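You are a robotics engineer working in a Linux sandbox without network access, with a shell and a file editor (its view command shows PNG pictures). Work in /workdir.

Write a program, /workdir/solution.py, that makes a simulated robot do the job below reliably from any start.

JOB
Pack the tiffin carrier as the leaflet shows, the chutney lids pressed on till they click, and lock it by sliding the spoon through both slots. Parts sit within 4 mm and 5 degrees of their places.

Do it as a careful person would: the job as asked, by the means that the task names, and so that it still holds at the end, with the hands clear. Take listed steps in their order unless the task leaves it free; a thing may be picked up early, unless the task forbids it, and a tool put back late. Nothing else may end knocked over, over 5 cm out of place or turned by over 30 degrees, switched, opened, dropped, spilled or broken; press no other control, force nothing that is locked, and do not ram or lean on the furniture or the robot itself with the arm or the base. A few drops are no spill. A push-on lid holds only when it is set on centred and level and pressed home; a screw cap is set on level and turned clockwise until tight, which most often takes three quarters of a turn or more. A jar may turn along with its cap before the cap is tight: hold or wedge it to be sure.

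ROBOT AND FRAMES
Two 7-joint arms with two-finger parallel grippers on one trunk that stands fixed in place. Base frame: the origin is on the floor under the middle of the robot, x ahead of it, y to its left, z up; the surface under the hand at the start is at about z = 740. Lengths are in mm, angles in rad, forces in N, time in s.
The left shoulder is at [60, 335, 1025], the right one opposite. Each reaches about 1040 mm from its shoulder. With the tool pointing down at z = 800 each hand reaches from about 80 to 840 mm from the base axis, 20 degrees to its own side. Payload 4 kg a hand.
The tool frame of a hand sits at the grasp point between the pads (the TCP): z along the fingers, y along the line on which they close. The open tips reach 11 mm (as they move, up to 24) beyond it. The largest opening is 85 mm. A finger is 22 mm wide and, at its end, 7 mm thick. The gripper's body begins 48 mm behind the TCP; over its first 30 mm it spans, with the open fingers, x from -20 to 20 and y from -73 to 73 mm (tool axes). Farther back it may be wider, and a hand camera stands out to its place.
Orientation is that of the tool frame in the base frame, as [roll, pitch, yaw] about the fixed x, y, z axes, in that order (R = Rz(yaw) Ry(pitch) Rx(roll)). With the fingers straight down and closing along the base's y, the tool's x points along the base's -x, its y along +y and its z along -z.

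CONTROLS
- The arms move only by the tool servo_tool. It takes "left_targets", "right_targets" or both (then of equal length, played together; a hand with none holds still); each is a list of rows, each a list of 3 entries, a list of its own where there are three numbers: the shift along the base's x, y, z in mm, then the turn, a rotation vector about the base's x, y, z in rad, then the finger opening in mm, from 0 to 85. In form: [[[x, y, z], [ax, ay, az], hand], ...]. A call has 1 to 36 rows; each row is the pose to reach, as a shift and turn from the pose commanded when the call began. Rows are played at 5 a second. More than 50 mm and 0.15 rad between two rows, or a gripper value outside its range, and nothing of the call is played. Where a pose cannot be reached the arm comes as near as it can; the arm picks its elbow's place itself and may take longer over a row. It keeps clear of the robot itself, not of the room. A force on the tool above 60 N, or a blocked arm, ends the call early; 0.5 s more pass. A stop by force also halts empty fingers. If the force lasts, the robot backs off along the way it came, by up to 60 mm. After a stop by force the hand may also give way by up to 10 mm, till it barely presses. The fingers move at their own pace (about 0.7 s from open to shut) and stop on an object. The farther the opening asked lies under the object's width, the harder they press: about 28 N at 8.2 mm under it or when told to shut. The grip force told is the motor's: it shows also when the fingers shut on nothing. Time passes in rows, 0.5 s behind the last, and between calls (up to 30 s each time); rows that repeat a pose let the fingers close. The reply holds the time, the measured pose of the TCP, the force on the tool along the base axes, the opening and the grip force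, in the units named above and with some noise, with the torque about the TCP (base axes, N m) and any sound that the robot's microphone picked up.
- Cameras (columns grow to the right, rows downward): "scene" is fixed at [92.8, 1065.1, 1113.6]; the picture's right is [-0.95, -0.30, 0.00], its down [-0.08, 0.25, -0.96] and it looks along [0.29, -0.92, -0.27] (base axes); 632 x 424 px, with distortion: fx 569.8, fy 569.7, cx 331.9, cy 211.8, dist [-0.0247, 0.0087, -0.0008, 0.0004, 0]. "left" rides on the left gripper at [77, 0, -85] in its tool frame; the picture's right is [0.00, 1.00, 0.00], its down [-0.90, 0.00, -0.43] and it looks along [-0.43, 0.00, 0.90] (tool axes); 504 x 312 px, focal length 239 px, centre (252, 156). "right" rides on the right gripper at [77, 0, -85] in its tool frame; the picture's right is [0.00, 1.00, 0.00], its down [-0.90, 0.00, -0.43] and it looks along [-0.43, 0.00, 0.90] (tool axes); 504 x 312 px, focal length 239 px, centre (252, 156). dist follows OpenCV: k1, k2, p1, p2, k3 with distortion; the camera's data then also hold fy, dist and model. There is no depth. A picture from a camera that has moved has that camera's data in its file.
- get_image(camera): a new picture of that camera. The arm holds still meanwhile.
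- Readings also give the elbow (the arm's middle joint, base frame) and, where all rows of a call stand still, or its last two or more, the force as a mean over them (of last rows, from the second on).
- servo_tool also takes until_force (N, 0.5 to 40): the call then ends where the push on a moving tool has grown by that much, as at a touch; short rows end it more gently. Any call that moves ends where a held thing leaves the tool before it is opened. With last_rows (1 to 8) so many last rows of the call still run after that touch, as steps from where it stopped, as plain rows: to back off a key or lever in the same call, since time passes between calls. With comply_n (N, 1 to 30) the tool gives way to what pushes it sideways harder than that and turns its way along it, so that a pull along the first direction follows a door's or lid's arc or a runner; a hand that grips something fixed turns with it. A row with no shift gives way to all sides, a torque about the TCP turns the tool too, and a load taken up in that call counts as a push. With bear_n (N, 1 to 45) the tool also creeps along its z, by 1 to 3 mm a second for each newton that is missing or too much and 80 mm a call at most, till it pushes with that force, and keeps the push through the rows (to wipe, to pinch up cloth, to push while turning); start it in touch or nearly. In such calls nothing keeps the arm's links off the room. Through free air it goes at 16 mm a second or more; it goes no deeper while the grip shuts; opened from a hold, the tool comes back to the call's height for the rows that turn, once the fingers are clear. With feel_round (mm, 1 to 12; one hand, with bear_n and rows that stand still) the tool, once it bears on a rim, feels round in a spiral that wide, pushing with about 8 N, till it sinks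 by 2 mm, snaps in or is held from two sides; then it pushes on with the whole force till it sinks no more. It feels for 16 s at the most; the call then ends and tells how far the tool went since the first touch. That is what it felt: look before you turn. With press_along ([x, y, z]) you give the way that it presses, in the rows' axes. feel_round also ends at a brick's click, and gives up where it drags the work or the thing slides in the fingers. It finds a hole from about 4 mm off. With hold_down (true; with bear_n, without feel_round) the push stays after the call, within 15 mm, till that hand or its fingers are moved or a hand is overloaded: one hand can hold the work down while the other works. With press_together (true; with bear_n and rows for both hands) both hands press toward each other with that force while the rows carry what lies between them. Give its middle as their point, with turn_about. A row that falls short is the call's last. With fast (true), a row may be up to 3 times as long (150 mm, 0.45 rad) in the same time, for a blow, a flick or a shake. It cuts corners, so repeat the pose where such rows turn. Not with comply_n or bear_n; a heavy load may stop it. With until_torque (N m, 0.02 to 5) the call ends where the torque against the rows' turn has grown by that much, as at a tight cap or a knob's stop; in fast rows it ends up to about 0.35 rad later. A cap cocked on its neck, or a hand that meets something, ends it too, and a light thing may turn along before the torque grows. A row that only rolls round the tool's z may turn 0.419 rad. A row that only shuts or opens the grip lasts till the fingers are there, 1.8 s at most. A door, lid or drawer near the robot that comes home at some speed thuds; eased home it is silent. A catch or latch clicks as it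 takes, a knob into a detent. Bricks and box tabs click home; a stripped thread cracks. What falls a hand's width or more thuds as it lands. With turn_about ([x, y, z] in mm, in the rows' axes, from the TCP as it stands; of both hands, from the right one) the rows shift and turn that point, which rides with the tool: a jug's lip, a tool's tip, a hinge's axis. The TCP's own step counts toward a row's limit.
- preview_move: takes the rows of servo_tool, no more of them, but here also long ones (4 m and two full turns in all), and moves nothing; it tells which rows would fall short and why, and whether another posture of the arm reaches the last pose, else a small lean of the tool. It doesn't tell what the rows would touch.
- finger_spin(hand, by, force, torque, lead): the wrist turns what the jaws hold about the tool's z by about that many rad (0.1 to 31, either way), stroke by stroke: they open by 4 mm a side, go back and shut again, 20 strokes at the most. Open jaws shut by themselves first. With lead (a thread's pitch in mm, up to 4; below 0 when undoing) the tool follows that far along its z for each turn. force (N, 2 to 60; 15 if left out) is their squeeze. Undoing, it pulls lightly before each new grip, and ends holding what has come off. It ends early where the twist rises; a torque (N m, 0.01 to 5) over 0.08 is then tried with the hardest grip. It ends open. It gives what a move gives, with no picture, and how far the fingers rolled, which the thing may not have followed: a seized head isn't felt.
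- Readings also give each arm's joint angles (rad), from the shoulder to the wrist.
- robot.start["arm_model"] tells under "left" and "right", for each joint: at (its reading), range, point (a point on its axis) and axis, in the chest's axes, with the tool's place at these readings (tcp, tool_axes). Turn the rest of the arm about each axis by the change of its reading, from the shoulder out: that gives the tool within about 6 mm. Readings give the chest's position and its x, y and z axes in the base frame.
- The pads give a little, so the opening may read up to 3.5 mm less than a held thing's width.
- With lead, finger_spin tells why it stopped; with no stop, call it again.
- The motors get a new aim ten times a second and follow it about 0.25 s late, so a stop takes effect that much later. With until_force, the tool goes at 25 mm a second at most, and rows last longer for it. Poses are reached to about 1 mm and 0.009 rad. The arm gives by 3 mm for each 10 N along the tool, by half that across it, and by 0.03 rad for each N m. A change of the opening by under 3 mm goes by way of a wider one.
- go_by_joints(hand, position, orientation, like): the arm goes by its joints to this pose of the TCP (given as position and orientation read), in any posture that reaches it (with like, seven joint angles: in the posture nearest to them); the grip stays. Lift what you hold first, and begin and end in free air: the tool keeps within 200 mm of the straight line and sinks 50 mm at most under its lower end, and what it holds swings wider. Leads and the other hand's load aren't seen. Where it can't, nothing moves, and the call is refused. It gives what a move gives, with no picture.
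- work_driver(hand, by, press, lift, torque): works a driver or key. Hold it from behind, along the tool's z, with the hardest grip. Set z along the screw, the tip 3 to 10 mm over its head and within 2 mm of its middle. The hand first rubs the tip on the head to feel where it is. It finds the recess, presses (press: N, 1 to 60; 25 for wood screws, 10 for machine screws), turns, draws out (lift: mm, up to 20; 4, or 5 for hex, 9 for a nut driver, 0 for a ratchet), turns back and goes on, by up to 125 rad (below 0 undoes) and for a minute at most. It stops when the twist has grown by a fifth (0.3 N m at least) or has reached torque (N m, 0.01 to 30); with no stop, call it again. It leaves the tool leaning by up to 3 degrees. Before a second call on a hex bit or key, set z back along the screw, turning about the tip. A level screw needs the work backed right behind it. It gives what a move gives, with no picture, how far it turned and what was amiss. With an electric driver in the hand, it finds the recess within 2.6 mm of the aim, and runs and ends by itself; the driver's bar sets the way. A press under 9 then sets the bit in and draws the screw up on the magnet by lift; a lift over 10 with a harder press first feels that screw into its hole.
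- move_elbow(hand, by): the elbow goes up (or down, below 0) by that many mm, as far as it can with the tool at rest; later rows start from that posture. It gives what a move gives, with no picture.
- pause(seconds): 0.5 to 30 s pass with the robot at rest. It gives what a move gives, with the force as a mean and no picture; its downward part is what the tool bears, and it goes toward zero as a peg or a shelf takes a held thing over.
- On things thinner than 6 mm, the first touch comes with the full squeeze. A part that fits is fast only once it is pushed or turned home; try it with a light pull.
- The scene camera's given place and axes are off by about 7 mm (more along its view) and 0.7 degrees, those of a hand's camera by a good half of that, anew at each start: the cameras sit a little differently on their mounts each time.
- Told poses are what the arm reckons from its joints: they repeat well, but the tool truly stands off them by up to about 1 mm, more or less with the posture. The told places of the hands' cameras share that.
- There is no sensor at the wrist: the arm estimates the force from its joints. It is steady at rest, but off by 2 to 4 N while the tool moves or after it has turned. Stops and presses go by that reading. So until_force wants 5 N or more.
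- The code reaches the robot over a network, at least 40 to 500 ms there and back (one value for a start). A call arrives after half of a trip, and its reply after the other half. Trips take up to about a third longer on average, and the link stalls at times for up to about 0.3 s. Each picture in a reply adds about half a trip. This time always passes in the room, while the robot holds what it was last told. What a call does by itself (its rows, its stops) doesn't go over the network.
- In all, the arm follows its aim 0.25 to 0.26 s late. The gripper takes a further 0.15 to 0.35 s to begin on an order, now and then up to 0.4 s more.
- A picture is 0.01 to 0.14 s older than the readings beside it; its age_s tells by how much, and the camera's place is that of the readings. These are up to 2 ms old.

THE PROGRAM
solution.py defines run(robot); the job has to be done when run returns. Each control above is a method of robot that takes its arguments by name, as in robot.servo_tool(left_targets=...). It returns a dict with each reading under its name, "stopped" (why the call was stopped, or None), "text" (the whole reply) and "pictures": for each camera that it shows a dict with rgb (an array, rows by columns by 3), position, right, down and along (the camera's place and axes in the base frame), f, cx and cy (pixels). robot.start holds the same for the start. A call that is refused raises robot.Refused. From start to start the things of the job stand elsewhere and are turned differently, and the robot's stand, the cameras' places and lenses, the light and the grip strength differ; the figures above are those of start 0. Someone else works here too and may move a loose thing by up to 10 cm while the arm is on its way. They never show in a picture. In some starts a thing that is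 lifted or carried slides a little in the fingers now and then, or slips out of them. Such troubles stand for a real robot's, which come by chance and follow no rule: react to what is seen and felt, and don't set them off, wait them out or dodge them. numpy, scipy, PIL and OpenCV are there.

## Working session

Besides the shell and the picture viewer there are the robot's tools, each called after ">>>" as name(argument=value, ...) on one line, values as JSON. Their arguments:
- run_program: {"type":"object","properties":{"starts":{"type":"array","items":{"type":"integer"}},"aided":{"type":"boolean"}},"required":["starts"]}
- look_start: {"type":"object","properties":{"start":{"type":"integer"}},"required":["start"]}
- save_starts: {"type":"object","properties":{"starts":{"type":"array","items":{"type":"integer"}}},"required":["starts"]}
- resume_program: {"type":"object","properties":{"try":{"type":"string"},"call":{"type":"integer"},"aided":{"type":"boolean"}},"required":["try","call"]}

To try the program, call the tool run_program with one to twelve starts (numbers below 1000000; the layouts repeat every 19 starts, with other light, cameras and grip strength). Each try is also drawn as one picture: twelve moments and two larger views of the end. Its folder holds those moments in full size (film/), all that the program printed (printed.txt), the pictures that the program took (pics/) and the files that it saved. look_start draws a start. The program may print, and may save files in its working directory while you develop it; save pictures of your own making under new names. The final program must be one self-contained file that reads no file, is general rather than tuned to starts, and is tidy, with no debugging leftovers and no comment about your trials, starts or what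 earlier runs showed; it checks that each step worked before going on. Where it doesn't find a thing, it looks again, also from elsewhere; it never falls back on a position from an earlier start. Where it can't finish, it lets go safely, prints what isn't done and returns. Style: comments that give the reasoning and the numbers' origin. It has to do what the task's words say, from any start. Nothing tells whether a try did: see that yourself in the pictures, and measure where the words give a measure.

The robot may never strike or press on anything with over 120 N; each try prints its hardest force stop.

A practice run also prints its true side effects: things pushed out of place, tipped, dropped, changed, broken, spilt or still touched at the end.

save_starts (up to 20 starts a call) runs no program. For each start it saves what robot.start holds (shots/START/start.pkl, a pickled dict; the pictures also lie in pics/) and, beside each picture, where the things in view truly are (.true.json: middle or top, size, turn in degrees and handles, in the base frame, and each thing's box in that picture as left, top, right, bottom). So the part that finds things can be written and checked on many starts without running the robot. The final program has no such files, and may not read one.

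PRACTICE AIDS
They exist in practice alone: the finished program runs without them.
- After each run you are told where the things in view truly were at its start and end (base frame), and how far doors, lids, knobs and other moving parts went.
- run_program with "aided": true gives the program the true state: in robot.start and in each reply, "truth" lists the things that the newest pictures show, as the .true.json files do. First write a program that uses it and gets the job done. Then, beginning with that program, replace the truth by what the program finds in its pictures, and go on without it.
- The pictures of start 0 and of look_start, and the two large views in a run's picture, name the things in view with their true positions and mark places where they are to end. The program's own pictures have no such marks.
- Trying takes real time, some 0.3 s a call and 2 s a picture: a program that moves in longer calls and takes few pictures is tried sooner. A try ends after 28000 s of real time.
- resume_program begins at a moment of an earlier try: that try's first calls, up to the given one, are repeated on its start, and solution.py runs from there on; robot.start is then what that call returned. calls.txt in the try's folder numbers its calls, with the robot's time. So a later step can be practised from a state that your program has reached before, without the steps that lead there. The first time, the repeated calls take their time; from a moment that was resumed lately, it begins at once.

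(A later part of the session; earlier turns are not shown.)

```bash
cd /workdir && cat src/j_plan.py src/k_hands.py
```

```text
# ---------------------------------------------------------------- planning

HOVER = 50.0  # the last look is taken this far above a grip or a place

# `take` is the hand's pose in the part's axes, `goal` the part's pose where it is let go.
Plan = namedtuple("Plan", "cost arm grip take goal")


def crowding(arm, hand, width, obstacles, lift):
    """The cost of a hand pose: 0 with room to spare, infinite if blocked or out of reach."""
    if not (arm.reaches(hand) and arm.reaches(hand + lift * Z)):
        return np.inf
    room = clearance(hand, width + 5, obstacles)
    stretched = not arm.reaches(hand.at_height(TABLE + UPRIGHT_TOP + HOVER))  # it could not pass over the frame here
    return 24 / room - 2 + 10 * stretched if room > 0.8 else np.inf


def nearby(points, p):
    return points[apart(points, p) < 120 + 0.9 * (points[:, 2] - TABLE)]


def ways_to_take(arm, part, pose, grip, obstacles):
    """(cost, hand pose in the part's axes) for each way to apply a grip."""
    floor = TABLE if pose.p[2] + part.bottom < TRAY - 2 else TRAY
    if lowest(pose @ grip.hand, grip.width) < floor:
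        return [(np.inf, grip.hand)]
    changes = [failed.hand.inv @ grip.hand for failed in part.failed_grips]
    distrust = sum(12 * np.exp(-np.linalg.norm(turn_vector(change.R)) / 0.3 - abs(change.p[2]) / 3)
                   for change in changes)
    takes = [spin @ grip.hand for spin in part.spins]
    return [(distrust + crowding(arm, pose @ take, grip.width, obstacles, HOVER + 20), take) for take in takes]


def ways_to_put(arm, part, grips, places, obstacles, finger_floor=0.0):
    """For each grip that serves: its cost, the grip, and its (cost, part pose) choices.

    The fingers stay above `finger_floor`; the part drops what is then left of the way.
    """
    obstacles, found = nearby(obstacles, places[0].p), []
    lift = max(obstacles[apart(obstacles, places[0].p) < 120, 2].max(initial=0) + 30 - places[0].p[2], HOVER + 20)
    for grip in grips:
        if found and grip.cost > min(entry[0] for entry in found) + 12:
            break
        drop = max(0, finger_floor - lowest(places[0] @ grip.hand, grip.width))
        goals = [place @ spin + drop * Z for place in places for spin in part.spins]
        goals = [(crowding(arm, goal @ grip.hand, grip.width, obstacles, lift), goal) for goal in goals]
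        goals = [(grip.cost + cost + drop ** 2 / 8, goal) for cost, goal in goals if cost < np.inf]
        if goals:
            found.append((min(cost for cost, _ in goals), grip, goals))
    return sorted(found, key=lambda entry: entry[0])


def plan_transfer(arm, part, pose, puts, obstacles):
    """The cheapest way for one arm to take the part at `pose` to one of `puts`."""
    obstacles = nearby(obstacles, pose.p)
    best = Plan(np.inf, arm, None, None, None)
    for least, grip, goals in puts:
        if least >= best.cost:
            break
        takes = [(cost, take, arm.winding(pose @ take))
                 for cost, take in ways_to_take(arm, part, pose, grip, obstacles) if least + cost < best.cost]
        for put_cost, goal in goals if takes else ():
            winding = arm.winding(goal @ grip.hand)
            for take_cost, take, first_winding in takes:
                cost = take_cost + put_cost + 0.3 * abs(winding - first_winding)
                if cost < best.cost:
                    best = Plan(cost, arm, grip, take, goal @ grip.hand @ take.inv)
    return best


def best_transfer(part, pose, puts, obstacles):
    return min((plan_transfer(arm, part, pose, puts[arm], obstacles) for arm in puts), key=lambda plan: plan.cost)


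def plan_shove(arms, part, place, obstacles):
    """The easiest way to push a pakoda toward its place, if need be at an angle."""
    way = (place.p - part.pose.p) * [1, 1, 0]
    obstacles, plans = nearby(obstacles, place.p), []
    for arm, veer, grip in itertools.product(arms, angles(49, 7), part.nudges):
        ahead = level(heading(way) + veer)
        start = Pose.flat(part.pose.p, heading(ahead) - np.pi / 2) @ grip.hand
        stroke = ahead * (way @ ahead + SHOVE_PLAY + 2)
        cost = sum(crowding(arm, hand, grip.width - 4, obstacles, UPRIGHT_TOP) for hand in (start, start + stroke))
        plans.append(Plan(cost / 2 + grip.cost + (veer / (10 * DEG)) ** 2, arm, grip,
                          part.pose.inv @ start, part.pose + stroke))
    return min(plans, key=lambda plan: plan.cost)


def free_spots(bench, part, count=4):
    """Roomy places on the white tray, which lies between the arms."""
    spots = bench.trays[WHITE_TRAY] @ [(x, y, 4) for x in range(-90, 91, 10) for y in range(-100, 101, 10)]
    obstacles = bench.obstacles(part)
    room = np.array([apart(obstacles, spot).min() for spot in spots])
    for _ in range(count):
        spot = spots[room.argmax()]
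        if room.max() > part.radius + 8:
            yield np.array([*spot[:2], TRAY - part.bottom])
        room[apart(spots, spot) < 45] = 0


def easy_grips(arm, part, obstacles, count=20):
    obstacles = nearby(obstacles, part.pose.p)
    costs = [grip.cost + min(cost for cost, _ in ways_to_take(arm, part, part.pose, grip, obstacles))
             for grip in part.grips]
    return [part.grips[k] for k in sorted(np.argsort(costs)[:count]) if costs[k] < np.inf]


def plan_move(bench, part, puts):
    """The next transfer of a part: straight to its place if one arm can do that with ease,
    else to a free spot from where it can be gripped anew."""
    obstacles = bench.obstacles(part)
    best = best_transfer(part, part.pose, puts, obstacles)
    direct, detour = True, 6.0
    easiest = min((put[0][0] for put in puts.values() if put), default=np.inf)
    if best.cost > easiest + detour and part.tint:
        total = best.cost
        grips = {arm: easy_grips(arm, part, obstacles) for arm in puts}
        yaws = [0] if part.turns == ROUND else angles(180, 45)[1:]
        for spot, yaw in itertools.product(free_spots(bench, part), yaws):
            pose = Pose.flat(spot, yaw)
            aside = {arm: ways_to_put(arm, part, grips[arm], [pose], obstacles) for arm in puts}
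            plan = best_transfer(part, part.pose, aside, obstacles)
            if plan.cost + detour + easiest < total - 0.5:
                cost = plan.cost + detour + best_transfer(part, pose, puts, obstacles).cost
                if cost < total:
                    best, total, direct = plan, cost, False
    if best.cost == np.inf:
        raise Trouble(f"no way to grip and place the {part.name}")
    return best, direct


# ---------------------------------------------------------------- looking, taking, putting

class Hands:
    """The two arms at the bench. One works at a time while the other waits to the side."""

    def __init__(self, robot, bench):
        self.bench = bench
        self.left, self.right = self.arms = Arm(robot, "left"), Arm(robot, "right")
        self.arm = self.left

    def survey(self, shift):
        """Find everything on the table, from viewpoints that are moved by `shift`."""
        views = []
        if self.bench.trays:
            for arm in sorted(self.arms, key=lambda arm: arm is not self.arm):
                self.use(arm)
                self.travel(Pose([400, 200 * arm.sign, 1080], arm.home.R))
                arm.set_grip(85)
                views += self.overview(arm, shift)
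        self.bench.note_all(views or self.get_ready(shift))

    def get_ready(self, shift):
        """Calibrate both cameras on the leaflet and find what stands fixed. Returns the overview."""
        for arm in self.arms:
            arm.follow([arm.pose, arm.pose.at_height(arm.home.p[2])], 150)
            arm.test_strength()
        for arm in self.arms:
            arm.unwind(arm.home)
        sheet, leaning, downward = None, [], []
        for arm, place, bearing in ((self.right, (500, -10, 1080), 32), (self.left, (480, 220, 1080), -15)):
            self.arm = arm
            lean = Pose(place + 2 * shift * Y, turn(np.cross(-Z, level(bearing * DEG)) * 42 * DEG))
            views = []
            for yaw in (45, 135, 225, 315):
                arm.move(lean @ hand_pose((0, 0, 0), (bearing + yaw) * DEG), FAST)
                views.append(arm.look())
            overview = self.overview(arm, shift)
            arm.unwind(arm.home)
            arm.mount, sheet = calibrate(views + overview, sheet or find_leaflet(views))
            leaning, downward = leaning + views, downward + overview
        self.bench.note_leaflet(leaning + downward, sheet)
        self.bench.note_trays(downward)
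        return downward

    def overview(self, arm, shift):
        """Three pictures from 440 mm up that cover this arm's half of the table."""
        views = []
        stations = ((130, 1), (440, 1), (280, 0)) if arm is self.left else ((-40, 1), (-320, 1), (-170, 0))
        for y, straight_down in stations:
            hand = hand_pose((0, 0, 0), np.pi, -CAMERA_TILT * straight_down)
            arm.move(hand + ([475 + shift, y + shift, 1180] - hand @ MOUNT.p), FAST)
            views.append(arm.look())
        return views

    def use(self, arm):
        if arm is not self.arm:
            self.park(self.arm)
            self.arm = arm

    def park(self, arm):
        self.travel(arm.home, arm=arm)
        if abs(arm.joints[2]) > 0.6:  # the elbow has wandered to the side
            arm.unwind(arm.home)

    def lift_needed(self, arm, hand, heights, opening):
        """How much higher the hand must be to clear all things by 20 mm, and to keep the
        wrist 265 mm from the shoulder, which is as close as the elbow lets it come."""
        points = hand_points(opening)
        if arm.load:
            points = np.concatenate([points, arm.held @ arm.load.surface])
        points = hand @ points
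        wrist = arm.wrist(hand)
        folded = np.sqrt(265 ** 2 - apart(wrist, 0) ** 2) - wrist[2] if apart(wrist, 0) < 265 else 0
        return max(0, folded, (heights(points) + 20 - points[:, 2]).max())

    def travel(self, goal, descend=True, arm=None):
        """Rise, cross over as low as is safe, and come straight down to the goal."""
        arm = arm or self.arm
        heights = self.bench.heights(arm.load, berth=140)
        way = arm.between(arm.pose, goal, level_load=bool(arm.load) and arm.load.turns != 1)
        zs = np.array([pose.p[2] + self.lift_needed(arm, pose, heights, arm.opening) for pose in way])
        zs = maximum_filter1d(zs, 3, mode="nearest")
        zs = np.minimum(np.maximum.accumulate(zs), np.maximum.accumulate(zs[::-1])[::-1])
        way = [Pose([*pose.p[:2], z], pose.R) for pose, z in zip(way, zs)]
        if zs[0] > arm.pose.p[2] + 3:
            arm.move(way[0])
        arm.follow([arm.pose] + way, FAST)
        arm.raise_elbow()
        if descend and zs[-1] > goal.p[2] + 1:
            arm.move(goal)

    def viewpoint(self, arms, stations, obstacles=None):
        """The handiest arm and hand pose among these (cost, hand pose) pairs."""
        heights = self.bench.heights(more=obstacles)
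        choices = [(cost + abs(arm.winding(hand) - arm.winding(arm.pose)) + 4 * (arm is not self.arm)
                    + abs(apart(arm.wrist(hand), 0) - 450) / 100 + 6 * hand.tilt, arm, hand)
                   for arm in arms for cost, hand in stations]
        for _, arm, hand in sorted(choices, key=lambda choice: choice[0]):
            if (arm.reaches(hand, 1.8) and arm.reaches(hand.at_height(max(hand.p[2], 1030)), 1.5)
                    and not self.lift_needed(arm, hand, heights, 85.0)):
                return arm, hand
        raise Trouble("neither hand can look there")

    def look_at(self, point, eyes):
        """A picture of a point from one of these (cost, camera place) pairs."""
        arm, hand = self.viewpoint(self.arms, [(cost, hand) for cost, eye in eyes for hand in aimed(eye, point)])
        self.use(arm)
        self.travel(hand + 30 * Z, descend=False)
        arm.grip = 85.0
        arm.move(hand)
        arm.set_grip(85)
        return arm.look()

    def look_down(self, point, height):
        """A picture from above a point, as nearly straight above as an arm gets."""
        shifts = [0 * Z] + [50 * level(angle) for angle in angles(180, 60)[1:]]
        return self.look_at(point, [(apart(shift, 0) / 25 + lift / 30, point + shift + (height + lift) * Z)
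                                    for shift in shifts for lift in (0, 70, 150)])

    def inspect(self, part):
        """Look closely at a loose part."""
        view = self.look_down(part.pose.p + part.top * Z, 200 + part.radius)
        pose, score = part.sight([view], Pose.flat(part.pose.p, part.pose.yaw), 10, np.pi if part.tint else 0.0)
        if part.turns == 2:
            pose, score = part.sight_leaning(view, pose, score)
        if score < part.least_score:
            raise Trouble(f"the {part.name} is not where it was")
        part.pose = self.inspect_egg(part, view, pose) if part in self.bench.eggs else pose

    def inspect_egg(self, egg, above, pose):
        """A second look, from the side, tells which end is pointed and how far it dips."""
        def sighting(flip, dip):
            found, score = egg.sight([above], Pose.flat(pose.p, pose.yaw + flip, dip), 4, 0.1)
            guess = search_edges(beside, egg.model, found, 6, 2)[0]
            return found, score + egg.refine(beside, guess, [3, 3, 3, 0.001, 0.001, 0.001])[1]

        eyes = [(abs(skew) * 10 + way / 30, pose.p + way * (level(pose.yaw + side + skew) + Z))
                for side in angles(90, 180) for skew in angles(40, 20) for way in (130, 200)]
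        beside = [self.look_at(pose.p, eyes).tinted(egg.tint)]
        return max((sighting(flip, dip) for flip in (0, np.pi) for dip in EGG_DIPS), key=score_of)[0]

    def hover(self, plan, pose, opening):
        """Bring the hand above its grip on a part at this pose, and look from there."""
        self.use(plan.arm)
        self.travel(pose @ plan.take + HOVER * Z, descend=False)
        self.arm.set_grip(opening)
        self.arm.move(pose @ plan.take + HOVER * Z, 80)
        return self.arm.look()

    def take(self, part, plan):
        """Grip a part and lift it clear."""
        arm, width = plan.arm, plan.grip.width
        room = clearance(part.pose @ plan.take, width + 5, self.bench.obstacles(part))
        part.failed_grips = part.failed_grips + [plan.grip]  # until the part is up
        view = self.hover(plan, part.pose, width + 5 + np.clip(1.5 * (room - 2), 0, 12))
        pose, score = part.sight([view], part.pose, 6, 0.0)
        if score < part.least_score:
            raise Trouble(f"the {part.name} is not where it was")
        part.pose = Pose(pose.p, turn(Z * wrap(pose.yaw - part.pose.yaw) / 2) @ part.pose.R)
        if arm.feel_to(part.pose @ plan.take) > 3:
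            raise Trouble(f"the fingers met something above the {part.name}")
        arm.close_on(width, part.squeeze)
        if not arm.is_holding() or abs(arm.opening - width) > 5:
            raise Trouble(f"the fingers did not close on the {part.name}")
        # The pads centre the part between them; in the other two directions the hand's miss remains.
        miss = (arm.pose.inv @ part.pose.p - plan.take.inv.p) * [1, 0, 1]
        arm.load, arm.held = part, plan.take.inv + miss
        arm.move(arm.pose + HOVER * Z, 60)
        part.failed_grips.pop()

    def check_load(self):
        """See how the part sits in the fingers now; it may have slid. Returns the view past it."""
        arm, part = self.arm, self.arm.load
        view = arm.look()
        pose, score = part.sight_held(view, view.tool @ arm.held)
        if score < 0.12:
            raise Trouble(f"the {part.name} has shifted in the fingers")
        arm.held = view.tool.inv @ pose
        return view.past(pose @ part.surface)

    def look_past_load(self, hand):
        """See the stack from near this hand pose, from where the load hides little of it.
        The two arms' reckonings differ by up to 4 mm, so the one that carries has to look."""
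        arm, top = self.arm, self.bench.top
        view = self.check_load()
        rim = top.pose @ ring(UPRIGHT_OUT, top.top * (top is not self.bench.frame))[:, 0]

        def shown(shift):
            view.camera = (hand + shift) @ arm.mount
            return arm.reaches(hand + shift) + view.sees(rim).mean() - apart(view.camera.p, top.pose.p) / 400

        self.travel(hand + max((x * X + y * Y for x in range(-180, 181, 20) for y in range(-180, 181, 20)), key=shown))
        self.bench.note_stack(self.check_load())

    def lower(self, hand_there, near, shifts):
        """Lower the load to within `near` of its seat. If it catches on an edge, lift it, see how
        it sits in the fingers now, and try it a little to the side."""
        arm = self.arm
        for tries, shift in enumerate([0 * Z, *shifts]):
            if tries:
                arm.move(arm.pose + 6 * Z, 30)
                self.check_load()
                arm.move((hand_there() + shift).at_height(arm.pose.p[2]), 30)
            left = arm.feel_to(hand_there() + shift, near=near)
            if left < near:
                return
        raise Trouble(f"the {arm.load.name} caught {left:.0f} mm above its seat")

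    def let_go(self, wider):
        arm = self.arm
        if arm.load:
            arm.unload()
        arm.set_grip(arm.opening + wider)
        arm.move(arm.pose + HOVER * Z, 50)

    def set_down(self, pose):
        arm = self.arm
        self.travel(pose @ arm.held.inv + HOVER * Z)
        arm.feel_to(pose @ arm.held.inv, near=6)
        self.let_go(10)

    def nudge(self, part, plan):
        """Slide a part in the uppermost tin to where the plan has it: pinched lightly or, if it
        is a pakoda, pushed."""
        arm, bench = plan.arm, self.bench
        pinched = part not in bench.pakodas
        opening = plan.grip.width + 7 * pinched
        place = bench.top.pose.inv @ plan.goal.at_height(part.pose.p[2])
        bench.note_stack(self.hover(plan, part.pose, opening), 4)
        if arm.feel_to(bench.over_dividers(part.pose @ plan.take, plan.grip.width)) < 3.5:
            if pinched:
                arm.close_on(plan.grip.width, part.squeeze)
            arm.feel_to(bench.over_dividers(bench.top.pose @ place @ plan.take, plan.grip.width))
            arm.set_grip(opening)
        arm.move(arm.pose + HOVER * Z, 50)

    def get_clear(self):
        """After trouble: set a held part back where it came from, and draw the hand up."""
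        arm = self.arm
        arm.settle()
        if arm.load and arm.is_holding():
            self.set_down(arm.load.pose)
            return
        arm.load = arm.held = None
        if arm.is_holding():
            arm.set_grip(arm.opening + 7)
        arm.servo(pace([arm.pose, arm.pose.at_height(min(arm.pose.p[2] + HOVER, arm.home.p[2]))], 50))
        if not arm.reaches(arm.pose, 0.3) or abs(arm.joints[4:]).max() > 2.8:  # a joint is at its end
            arm.servo(pace([arm.pose, arm.pose.at_height(arm.home.p[2])], 100))
            arm.unwind(arm.home)

    def retire(self):
        """Leave off with the hands empty and clear. A part that can't be taken back is lowered
        till it stands on something."""
        try:
            self.get_clear()
        except Trouble:
            self.arm.feel_to(self.arm.pose.at_height(TABLE))
            self.let_go(10)
        self.park(self.arm)
```

```bash
cd /workdir && cat src/l_job.py src/d_arm.py
```

```text
# ---------------------------------------------------------------- the job

TRUE_ENOUGH = 2.2  # of the 4 mm allowed; the rest is left for the error of seeing and for settling


class Berth:
    """A place in a tin: the like parts that may go there, the poses that they may have there
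    (in the tin's axes), and the one that is there now."""

    def __init__(self, parts, places):
        self.parts, self.places = parts, places
        self.part = None
        self.nudges = 0


class Packer:
    def __init__(self, robot):
        self.troubles = (Trouble, robot.Refused)
        self.bench = Bench()
        self.hands = Hands(robot, self.bench)

    def look_at_stack(self):
        view = self.hands.look_down(self.bench.frame.pose @ (UPRIGHT_TOP * Z), 140)
        self.bench.note_stack(view)
        return view

    def ways_in(self, part, grips, places):
        """For each arm, the ways to put a part at one of these places on the stack's top."""
        top = self.bench.top
        finger_floor = top.pose.p[2] + top.finger_floor
        return {arm: ways_to_put(arm, part, grips, [top.pose @ place for place in places],
                                 self.bench.obstacles(part), finger_floor) for arm in self.hands.arms}

    def fetch(self, parts, places):
        """Take the handiest of like parts so that it can be put at one of these places.
        Returns it, and where to let go of it in the axes of the stack's top."""
        hands, bench = self.hands, self.bench
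        seen = [part for part in parts if part in bench.loose and part.pose]
        if not seen:
            raise Trouble(f"no {parts[0].name} is to be seen")
        puts = self.ways_in(seen[0], seen[0].grips, places)
        part = min(seen, key=lambda part: best_transfer(part, part.pose, puts, bench.obstacles(part)).cost)
        for _ in range(3):
            hands.inspect(part)
            plan, direct = plan_move(bench, part, puts)
            hands.take(part, plan)
            if direct:
                return part, bench.top.pose.inv @ plan.goal
            hands.set_down(plan.goal)
            part.pose = bench.resting(part, part.pose)
        raise Trouble(f"no grip on the {part.name} serves")

    def stack(self, part):
        """Set a tin or the lid into the frame, its lugs astride the uprights."""
        def hand_at(height, aside=0.0):
            return bench.frame.pose @ Pose((0, aside, height)) @ arm.held.inv

        hands, bench = self.hands, self.bench
        if part in bench.packed:
            return
        rise = FRAME_FLOOR if bench.top is bench.frame else STACK_PITCH
        seat = bench.top.pose.p[2] + rise - TABLE
        self.fetch([part], [Pose(rise * Z)])
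        arm = hands.arm
        hands.look_past_load(hand_at(UPRIGHT_TOP + 30))
        # A tin's foot could catch on an upright's top or slot. So it comes down beside them and
        # goes in sideways, its foot below the slots and its lugs still above the tops.
        aside = 0 if part is bench.cover else min((-40, 40), key=lambda aside: (
            not arm.reaches(hand_at(UPRIGHT_TOP, aside)), -clearance(hand_at(178, aside), 10, bench.fixed, 60)))
        arm.move(hand_at(UPRIGHT_TOP + 30, aside))
        hands.check_load()
        arm.move(hand_at(178 if aside else UPRIGHT_TOP + 6, aside), 60)
        arm.settle()
        if aside:
            hands.check_load()
            if arm.feel_to(hand_at(178)) > 3:
                raise Trouble(f"the {part.name} does not go in between the uprights")
        try:
            hands.lower(lambda: hand_at(seat - 4), 9, [bench.frame.pose.R @ shift for shift in shifts_round(2.0)])
            hands.check_load()
            there = arm.pose @ arm.held
            if abs(there.p[2] - TABLE - seat) > 4.5 or there.tilt > 4 * DEG:
                raise Trouble(f"the {part.name} is not down on its seat")
        except Slipped as trouble:  # the uprights guide it to its seat
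            print(trouble)
        arm.load = None
        bench.note_packed(part)
        bench.top, part.pose = part, bench.frame.pose @ Pose(seat * Z)
        hands.let_go(12)

    def lower_in(self, parts, places):
        """Bring one of like parts down to one of these places in the uppermost tin, and return it."""
        def hand_there():
            hand = bench.top.pose @ place.at_height(places[0].p[2]) @ Pose(-part.bounce) @ arm.held.inv
            return bench.over_dividers(hand, arm.opening)

        hands, bench = self.hands, self.bench
        part, place = self.fetch(parts, places)
        arm = hands.arm
        hands.travel(hand_there() + HOVER * Z, descend=False)
        bench.note_stack(hands.check_load())
        arm.move(hand_there().at_height(arm.pose.p[2]))
        arm.move(hand_there() + HOVER * Z, 70)
        bench.note_stack(hands.check_load(), 4)
        arm.move(hand_there() + (HOVER - 5) * Z)
        hands.lower(hand_there, 4, shifts_round(2.5))
        return part

    def take_stock(self, berths):
        """See which berths of the uppermost tin are filled, and how."""
        bench = self.bench
        view = self.look_at_stack().through(bench.top.pose @ ring(TIN_BORE, TIN_HEIGHT)[:, 0])
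        for berth in berths:
            # A part that is missing on the table may have slipped into its berth.
            part = berth.part or next((part for part in berth.parts if not part.pose), None)
            if not part:
                continue
            place = bench.top.pose @ berth.places[0]
            guess, sweep = (Pose.flat(place.p, part.pose.yaw), 0.1) if berth.part else (place, np.pi)
            pose, score = part.sight([view], guess, 14, sweep)
            if score > 0.25 and part.colouring(view, pose) > 0.15:
                if not berth.part:
                    bench.note_packed(part)
                # Its shaded side shows little colour, so the plain edges have the last word.
                slack = [2, 2, 0.2, 0.001, 0.001, 0.05]
                berth.part, part.pose = part, fit_edges([view], part.model, pose, slack, (1.5, 1.5))
            elif berth.part:
                bench.note_lost(part)
                berth.part = None
                raise Trouble(f"a {part.name} is not in its place")

    def true_up(self, berth):
        """Nudge a part that sits off its place, three times at most. Returns whether it did."""
        hands, bench, part = self.hands, self.bench, berth.part
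        place = min((bench.top.pose @ place for place in berth.places),
                    key=lambda place: abs(wrap(place.yaw - part.pose.yaw)))
        miss = place.inv @ part.pose
        askew = part in bench.eggs and abs(miss.yaw) > 4 * DEG
        if berth.nudges == 3 or apart(miss.p, 0) < TRUE_ENOUGH and not askew:
            return False
        if part in bench.pakodas:
            plan = plan_shove(hands.arms, part, place, bench.obstacles(part))
        else:
            plan = best_transfer(part, part.pose, self.ways_in(part, part.nudges, berth.places), bench.obstacles(part))
        berth.nudges += 1
        if plan.cost < np.inf:
            hands.nudge(part, plan)
        return plan.cost < np.inf

    def fill(self, berths):
        """Fill the uppermost tin, going by what is seen in it."""
        while True:
            self.take_stock(berths)
            if any(self.true_up(berth) for berth in berths if berth.part):
                continue
            berth = next((berth for berth in berths if not berth.part), None)
            if not berth:
                return
            berth.part, berth.nudges = self.lower_in(berth.parts, berth.places), 0
            self.bench.note_packed(berth.part)
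            self.hands.let_go(7)

    def press_till_click(self):
        """Press, harder step by step, till a snap is heard; then ease off."""
        arm = self.hands.arm
        for force in (10, 18, 26):
            arm.servo([arm.pose] * 10, bear_n=force)
            clicked = "snap" in arm.sounds or "click" in arm.sounds
            if clicked:
                break
        arm.servo([arm.pose] * 10, bear_n=3)
        return clicked

    def close_pot(self, colour):
        """Set a pot's lid on and press it home; if it doesn't click, try it a little to the side."""
        hands, bench = self.hands, self.bench
        cap, pot = bench.caps[colour], bench.pots[colour]
        if cap in bench.packed:
            return
        for arm in hands.arms:
            arm.sounds = ""
        self.lower_in([cap], [Pose(bench.top.pose.inv @ pot.pose.p + CAP_SEAT * Z)])
        arm = hands.arm
        first, shifts = arm.pose, shifts_round(2.0)
        while not self.press_till_click():
            if not shifts:
                raise Trouble(f"the {cap.name} did not click")
            there = first + shifts.pop()
            arm.follow([arm.pose, arm.pose + 10 * Z, there + 10 * Z], 30)
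            arm.feel_to(there)
        bench.note_packed(cap)
        hands.let_go(7)

    def lock(self):
        """One hand slides the spoon through the slots while the other watches from the side."""
        hands, bench = self.hands, self.bench
        self.look_at_stack()
        if bench.spoon in bench.packed:
            return
        self.fetch([bench.spoon], [spoon_at(STATIONS[0]) + (TABLE - bench.top.pose.p[2]) * Z])
        arm = hands.arm
        hands.look_past_load(bench.frame.pose @ spoon_at(-UPRIGHT_OUT) @ arm.held.inv + 70 * Z)
        hands.travel(bench.frame.pose @ spoon_at(STATIONS[0]) @ arm.held.inv + 60 * Z)
        threader = Threader(hands)
        try:
            threader.post_watch()
            threader.thread()
        finally:
            hands.park(threader.watcher)

    def push_home(self):
        """Take the spoon by its bowl and slide it the rest of the way."""
        hands, bench = self.hands, self.bench
        spoon, frame = bench.spoon, bench.frame
        for _ in range(4):
            view = hands.look_down(frame.pose @ (20, 0, UPRIGHT_TOP), 200)
            height = SLOT_Z - SLOT_HALF_HEIGHT + BAR_HALF_HEIGHT + bench.note_stack(view)
            guess = frame.pose @ Pose(frame.pose.inv @ spoon.pose.p * X + height * Z)
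            spoon.pose, score = spoon.sight([view], guess, 20, 0.0)
            if score < spoon.least_score:
                raise Trouble("the spoon is not to be seen in the slots")
            tip = (frame.pose.inv @ spoon.pose @ (SPOON_TIP * X))[0]
            if abs(TIP_HOME - tip) < 1.5:
                return
            choices = [(arm, frame.pose @ spoon_at(tip) @ pinch(BOWL_X * X, BOWL_WIDTH, 12, yaw).hand)
                       for arm in hands.arms for yaw in (0, np.pi)]
            arm, hand = min(choices, key=lambda choice: (not choice[0].reaches(choice[1]), choice[0] is not hands.arm))
            hands.use(arm)
            hands.travel(hand + HOVER * Z)
            arm.set_grip(BOWL_WIDTH + 14)
            arm.feel_to(hand)
            arm.close_on(BOWL_WIDTH, 14)
            arm.feel_to(arm.pose + frame.pose.R @ ((TIP_HOME - tip) * X))
            spoon.pose = frame.pose @ spoon_at(TIP_HOME)
            hands.let_go(14)
        raise Trouble("the spoon does not go home")

    def attempt(self, step, *arguments):
        """Do a step. After trouble, look at the whole table anew and go on from what is there;
        give up when it comes six times with no part packed in between."""
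        failures = Counter()
        while True:
            try:
                if failures:
                    self.hands.get_clear()
                if failures or not self.bench.frame.pose:
                    self.hands.survey((0, 25, -25)[sum(failures.values()) % 3])
                return step(*arguments)
            except self.troubles as trouble:
                print(trouble)
                failures[len(self.bench.packed)] += 1
                if max(failures.values()) == 6:
                    raise

    def steps(self):
        """The leaflet's steps as (words, method, arguments), with its places in the tins' axes."""
        bench = self.bench
        sectors = [[Pose.flat(43 * level(angle) + TIN_FLOOR * Z, angle + flip) for flip in (0, np.pi)]
                   for angle in np.array([30, 150, 210, 330, 90, 270]) * DEG]
        nests = [[Pose.flat((x, 0, TIN_FLOOR - bench.eggs[0].bottom), np.pi / 2)] for x in (-25, 25)]
        rings = {"green": [Pose((-32, 0, TIN_FLOOR))], "red": [Pose((32, 0, TIN_FLOOR))]}
        return [("red tin in the frame", self.stack, bench.tins["red"]),
                ("pakodas in it", self.fill, [Berth(bench.pakodas, places) for places in sectors]),
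                ("yellow tin on it", self.stack, bench.tins["yellow"]),
                ("eggs in it", self.fill, [Berth(bench.eggs, places) for places in nests]),
                ("green tin on it", self.stack, bench.tins["green"]),
                ("chutney pots in it", self.fill, [Berth([bench.pots[colour]], rings[colour]) for colour in rings]),
                ("lid on the green pot", self.close_pot, "green"),
                ("lid on the red pot", self.close_pot, "red"),
                ("tiffin lid on top", self.stack, bench.cover),
                ("spoon through the slots", self.lock),
                ("spoon pushed home", self.push_home)]

    def pack(self):
        steps = self.steps()
        try:
            while steps:
                self.attempt(*steps[0][1:])
                del steps[0]
        except self.troubles:
            print("Not done:", ", ".join(step[0] for step in steps))
        try:
            self.hands.retire()
        except self.troubles as trouble:
            print("The hands may not be clear:", trouble)


def run(robot):
    Packer(robot).pack()
# ---------------------------------------------------------------- arms

FAST = 220.0  # mm/s through free air
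GRIP_STEP = 3.1  # a smaller change of the opening would go by way of a wider one
FINGERS_DOWN = np.diag([-1.0, 1.0, -1.0])
UPPER_ARM, FOREARM, WRIST_TO_TCP = 421.0, 314.0, 309.5  # from the arm model
RIGHT_SHOULDER = np.array([60.0, -335.0, 1025.0])
MAST = np.array([-66.0, 0.0, 0.0])  # the pole between the arms, 60 thick


def hand_pose(p, yaw, pitch=0.0, roll=0.0):
    """Fingers down, the camera looking along `yaw`. Pitch swings the tips that way,
    roll swings them along the line on which they close."""
    return Pose(p, turn(Z * yaw) @ turn(-Y * pitch) @ turn(X * roll) @ FINGERS_DOWN)


def aimed(eye, point):
    """The hand poses that put the camera at `eye`, looking at a point."""
    along = unit(point - eye)
    swing = Pose(R=turn(unit(np.cross(-Z, along)) * np.arccos(-along[2])))
    hands = [swing @ hand_pose((0, 0, 0), yaw, -CAMERA_TILT) for yaw in angles(180, 15)[1:]]
    return [hand + (eye - hand @ MOUNT.p) for hand in hands]


def lean_and_yaw(pose):
    """Split a tool orientation into a yaw and a lean (a level turn vector) after it."""
    fingers = pose.R[:, 2]
    lean = unit(np.cross(-Z, fingers)) * np.arccos(np.clip(-fingers[2], -1, 1))
    return lean, heading(-(turn(-lean) @ pose.R)[:, 0])


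def pace(path, speed, turn_speed=0.65):
    """A path as rows 0.2 s apart, easing in and out. A row may span 50 mm and 0.15 rad."""
    places, turns = np.array([pose.p for pose in path]), Rotation.from_matrix([pose.R for pose in path])
    steps = np.maximum(np.linalg.norm(np.diff(places, axis=0), axis=1) / speed,
                       (turns[1:] * turns[:-1].inv()).magnitude() / turn_speed)
    times = np.r_[0, (steps + 1e-6).cumsum()]
    shares = []
    while sum(shares) < times[-1] * 5:  # each call of 36 rows begins and ends at rest
        count = int(np.clip(np.ceil(times[-1] * 5 - sum(shares)) + 2, 3, 36))
        shares += [min(1, (min(row, count - 1 - row) + 0.5) / 2) for row in range(count)]
    at = np.minimum(np.cumsum(shares) / sum(shares), 1) * times[-1]
    return [Pose([np.interp(t, times, column) for column in places.T], R)
            for t, R in zip(at, Slerp(times, turns)(at).as_matrix())]


class Arm:
    def __init__(self, robot, side):
        self.robot, self.side = robot, side
        self.sign = 1 if side == "left" else -1
        self.shoulder = RIGHT_SHOULDER * [1, -self.sign, 1]
        self.mount = MOUNT
        self.home = hand_pose([380, 520 * self.sign, 1130], np.pi + 0.5 * self.sign)
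        self.grip = 85.0
        self.strength = None
        self.bias = np.zeros(6)
        self.load = self.held = None  # the part in the fingers, and its pose in tool axes
        self.sounds = ""
        self.take_in(robot.start)

    def take_in(self, reply):
        self.reply = reply
        self.sounds += str(reply.get("heard") or "")
        self.read()

    def read(self):
        reply = self.reply
        orientation = Rotation.from_euler("xyz", reply[self.side + "_orientation"]).as_matrix()
        self.pose = Pose(reply[self.side + "_position"] + self.bias[:3], turn(self.bias[3:]) @ orientation)
        self.opening = reply[self.side + "_grip_width"]
        self.squeeze = reply[self.side + "_gripper_force"]
        self.joints = np.array(reply[self.side + "_joint angles"])

    def is_at(self, pose):
        miss = pose.inv @ self.pose
        return np.linalg.norm(miss.p) < 5 and np.linalg.norm(turn_vector(miss.R)) < 0.04

    def is_holding(self):
        return self.squeeze > 2 and self.opening > 2

    def unload(self):
        """Note that the load is left where the hand has it now, and return it."""
        part = self.load
        part.pose = self.pose @ self.held
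        self.load = self.held = None
        return part

    def wrist(self, pose):
        return pose.p - WRIST_TO_TCP * pose.R[:, 2] - self.shoulder

    def posture(self, pose):
        """Joint angles for a pose, with the elbow straight above the shoulder-wrist line."""
        wrist = self.wrist(pose)
        span, bearing = np.linalg.norm(wrist), heading(wrist)
        elbow = np.arccos(np.clip((span ** 2 - UPPER_ARM ** 2 - FOREARM ** 2) / (2 * UPPER_ARM * FOREARM), -1, 1))
        shoulder = np.arccos(wrist[2] / span) - heading(UPPER_ARM * X + FOREARM * level(elbow))
        forearm = turn(Z * bearing) @ turn(Y * (shoulder + elbow))
        local = forearm.T @ pose.R
        twist, bend = heading(local[:, 2]), np.arccos(np.clip(local[2, 2], -1, 1))
        if abs(twist) > np.pi / 2:
            twist, bend = wrap(twist + np.pi), -bend
        roll = heading((turn(-Y * bend) @ turn(-Z * twist) @ local)[:, 0])
        return np.array([-self.sign * bearing, shoulder, 0, elbow, self.sign * twist, bend,
                         self.sign * wrap(roll + np.pi)])

    def reaches(self, pose, margin=1.0):
        """Whether the joints stay well inside their ranges (2.53, 2.04 and 3.05 rad)."""
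        q = self.posture(pose)
        return (0.3 * margin < q[3] < 2.53 - 0.07 * margin and abs(q[5]) < 2.04 - 0.12 * margin
                and abs(q[6] + q[4] * np.cos(q[5])) < 3.05 - 0.3 * margin
                and apart(self.wrist(pose) + self.shoulder, MAST) > 105)

    def winding(self, pose):
        """The yaw, counted so that it never passes the wrist's dead angle, where the camera
        looks away from the shoulder."""
        bearing = heading(self.wrist(pose))
        return bearing + (lean_and_yaw(pose)[1] - bearing) % (2 * np.pi)

    def between(self, start, goal, level_load=False):
        """Closely spaced poses on a straight way. With a level load the lean turns with the hand."""
        first, last = lean_and_yaw(start)[0], lean_and_yaw(goal)[0]
        yaw, swing = self.winding(start), self.winding(goal) - self.winding(start)
        count = 2 + int(max(np.linalg.norm(goal.p - start.p) / 15, (np.linalg.norm(last - first) + abs(swing)) / 0.1))
        poses = []
        for s in np.linspace(0, 1, count):
            lean = (turn(Z * level_load * swing * s) @ first * (1 - s)
                    + turn(Z * level_load * swing * (s - 1)) @ last * s)
            poses.append(Pose(start.p + s * (goal.p - start.p), turn(lean)) @ hand_pose((0, 0, 0), yaw + s * swing))
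        return poses

    def servo(self, poses, **options):
        """Play poses as rows. Returns why the call was stopped, or None."""
        rows = [[(pose.p - self.pose.p).tolist(), turn_vector(pose.R @ self.pose.R.T).tolist(), float(self.grip)]
                for pose in poses]
        self.take_in(self.robot.servo_tool(**{self.side + "_targets": rows}, **options))
        if self.load and (not self.is_holding() or "left the tool" in (self.reply["stopped"] or "")):
            raise Slipped(f"the {self.unload().name} slipped out of the fingers")
        return self.reply["stopped"]

    def follow(self, path, speed):
        """Go through free air; anything that keeps the hand from its goal is Trouble."""
        poses = pace(path, speed)
        for first in range(0, len(poses), 36):
            leg = poses[first:first + 36]
            stopped = self.servo(leg)
            # Rows count from the commanded pose, which after a touch is not the measured one.
            if not stopped and not self.is_at(leg[-1]):
                self.settle()
                stopped = self.servo(pace([self.pose, leg[-1]], 60)[:36])
            if stopped or not self.is_at(leg[-1]):
                raise Trouble(f"the {self.side} hand did not get there: {stopped or 'it fell short'}")

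    def move(self, goal, speed=100.0):
        self.follow(self.between(self.pose, goal), speed)

    def feel_to(self, goal, force=7.0, near=2.0):
        """Go gently till the hand gets there or meets something. Returns the way that is left.

        The force is off by up to 4 N on the move, so a stop counts only when it comes twice
        at one place, or `near` the goal.
        """
        stop = np.inf
        while True:
            poses = pace([self.pose, goal], 24.0)
            stopped = self.servo(poses[:36], until_force=force)
            left = np.linalg.norm(goal.p - self.pose.p)
            if left < near or left > stop - 1.5 or not stopped and len(poses) <= 36:
                return left
            stop = left

        self.grip = np.clip(opening, 0, 85)
        self.servo([self.pose])

    def test_strength(self):
        self.set_grip(0)
        self.settle()
        self.strength = self.squeeze
        self.set_grip(85)

    def close_on(self, width, force):
        """Close on a thing with about this force; the full strength comes 8.2 mm under its width.
        It goes in one step, as a step that ends just at the thing's width can bring the full strength."""
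        self.set_grip(width - max(8.2 * force / self.strength, 3))
        if self.squeeze < force / 3:
            self.set_grip(self.grip - GRIP_STEP)

    def unwind(self, pose):
        """Go by the joints to the plain elbow-up posture that `posture` assumes."""
        self.take_in(self.robot.go_by_joints(
            hand=self.side, position=pose.p.tolist(), like=self.posture(pose).tolist(),
            orientation=Rotation.from_matrix(pose.R).as_euler("xyz").tolist()))

    def raise_elbow(self):
        """Over many moves the elbow wanders to the side, where `reaches` no longer holds."""
        if abs(self.joints[2]) > 0.5:
            self.take_in(self.robot.move_elbow(hand=self.side, by=200))

    def settle(self):
        self.take_in(self.robot.pause(seconds=0.5))

    def look(self):
        """A picture at rest: the hand still drifts by about 1 mm as a move ends.

        The camera's told place is steadier than the TCP reading and differs from it by
        about 1 mm, so the readings are brought to agree with it.
        """
        self.settle()
        view = View(self.robot.get_image(camera=self.side)["pictures"][self.side], self.opening, self.mount)
        self.bias += 0.3 * np.r_[view.tool.p - self.pose.p, turn_vector(view.tool.R @ self.pose.R.T)]
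        self.read()
        return view
```

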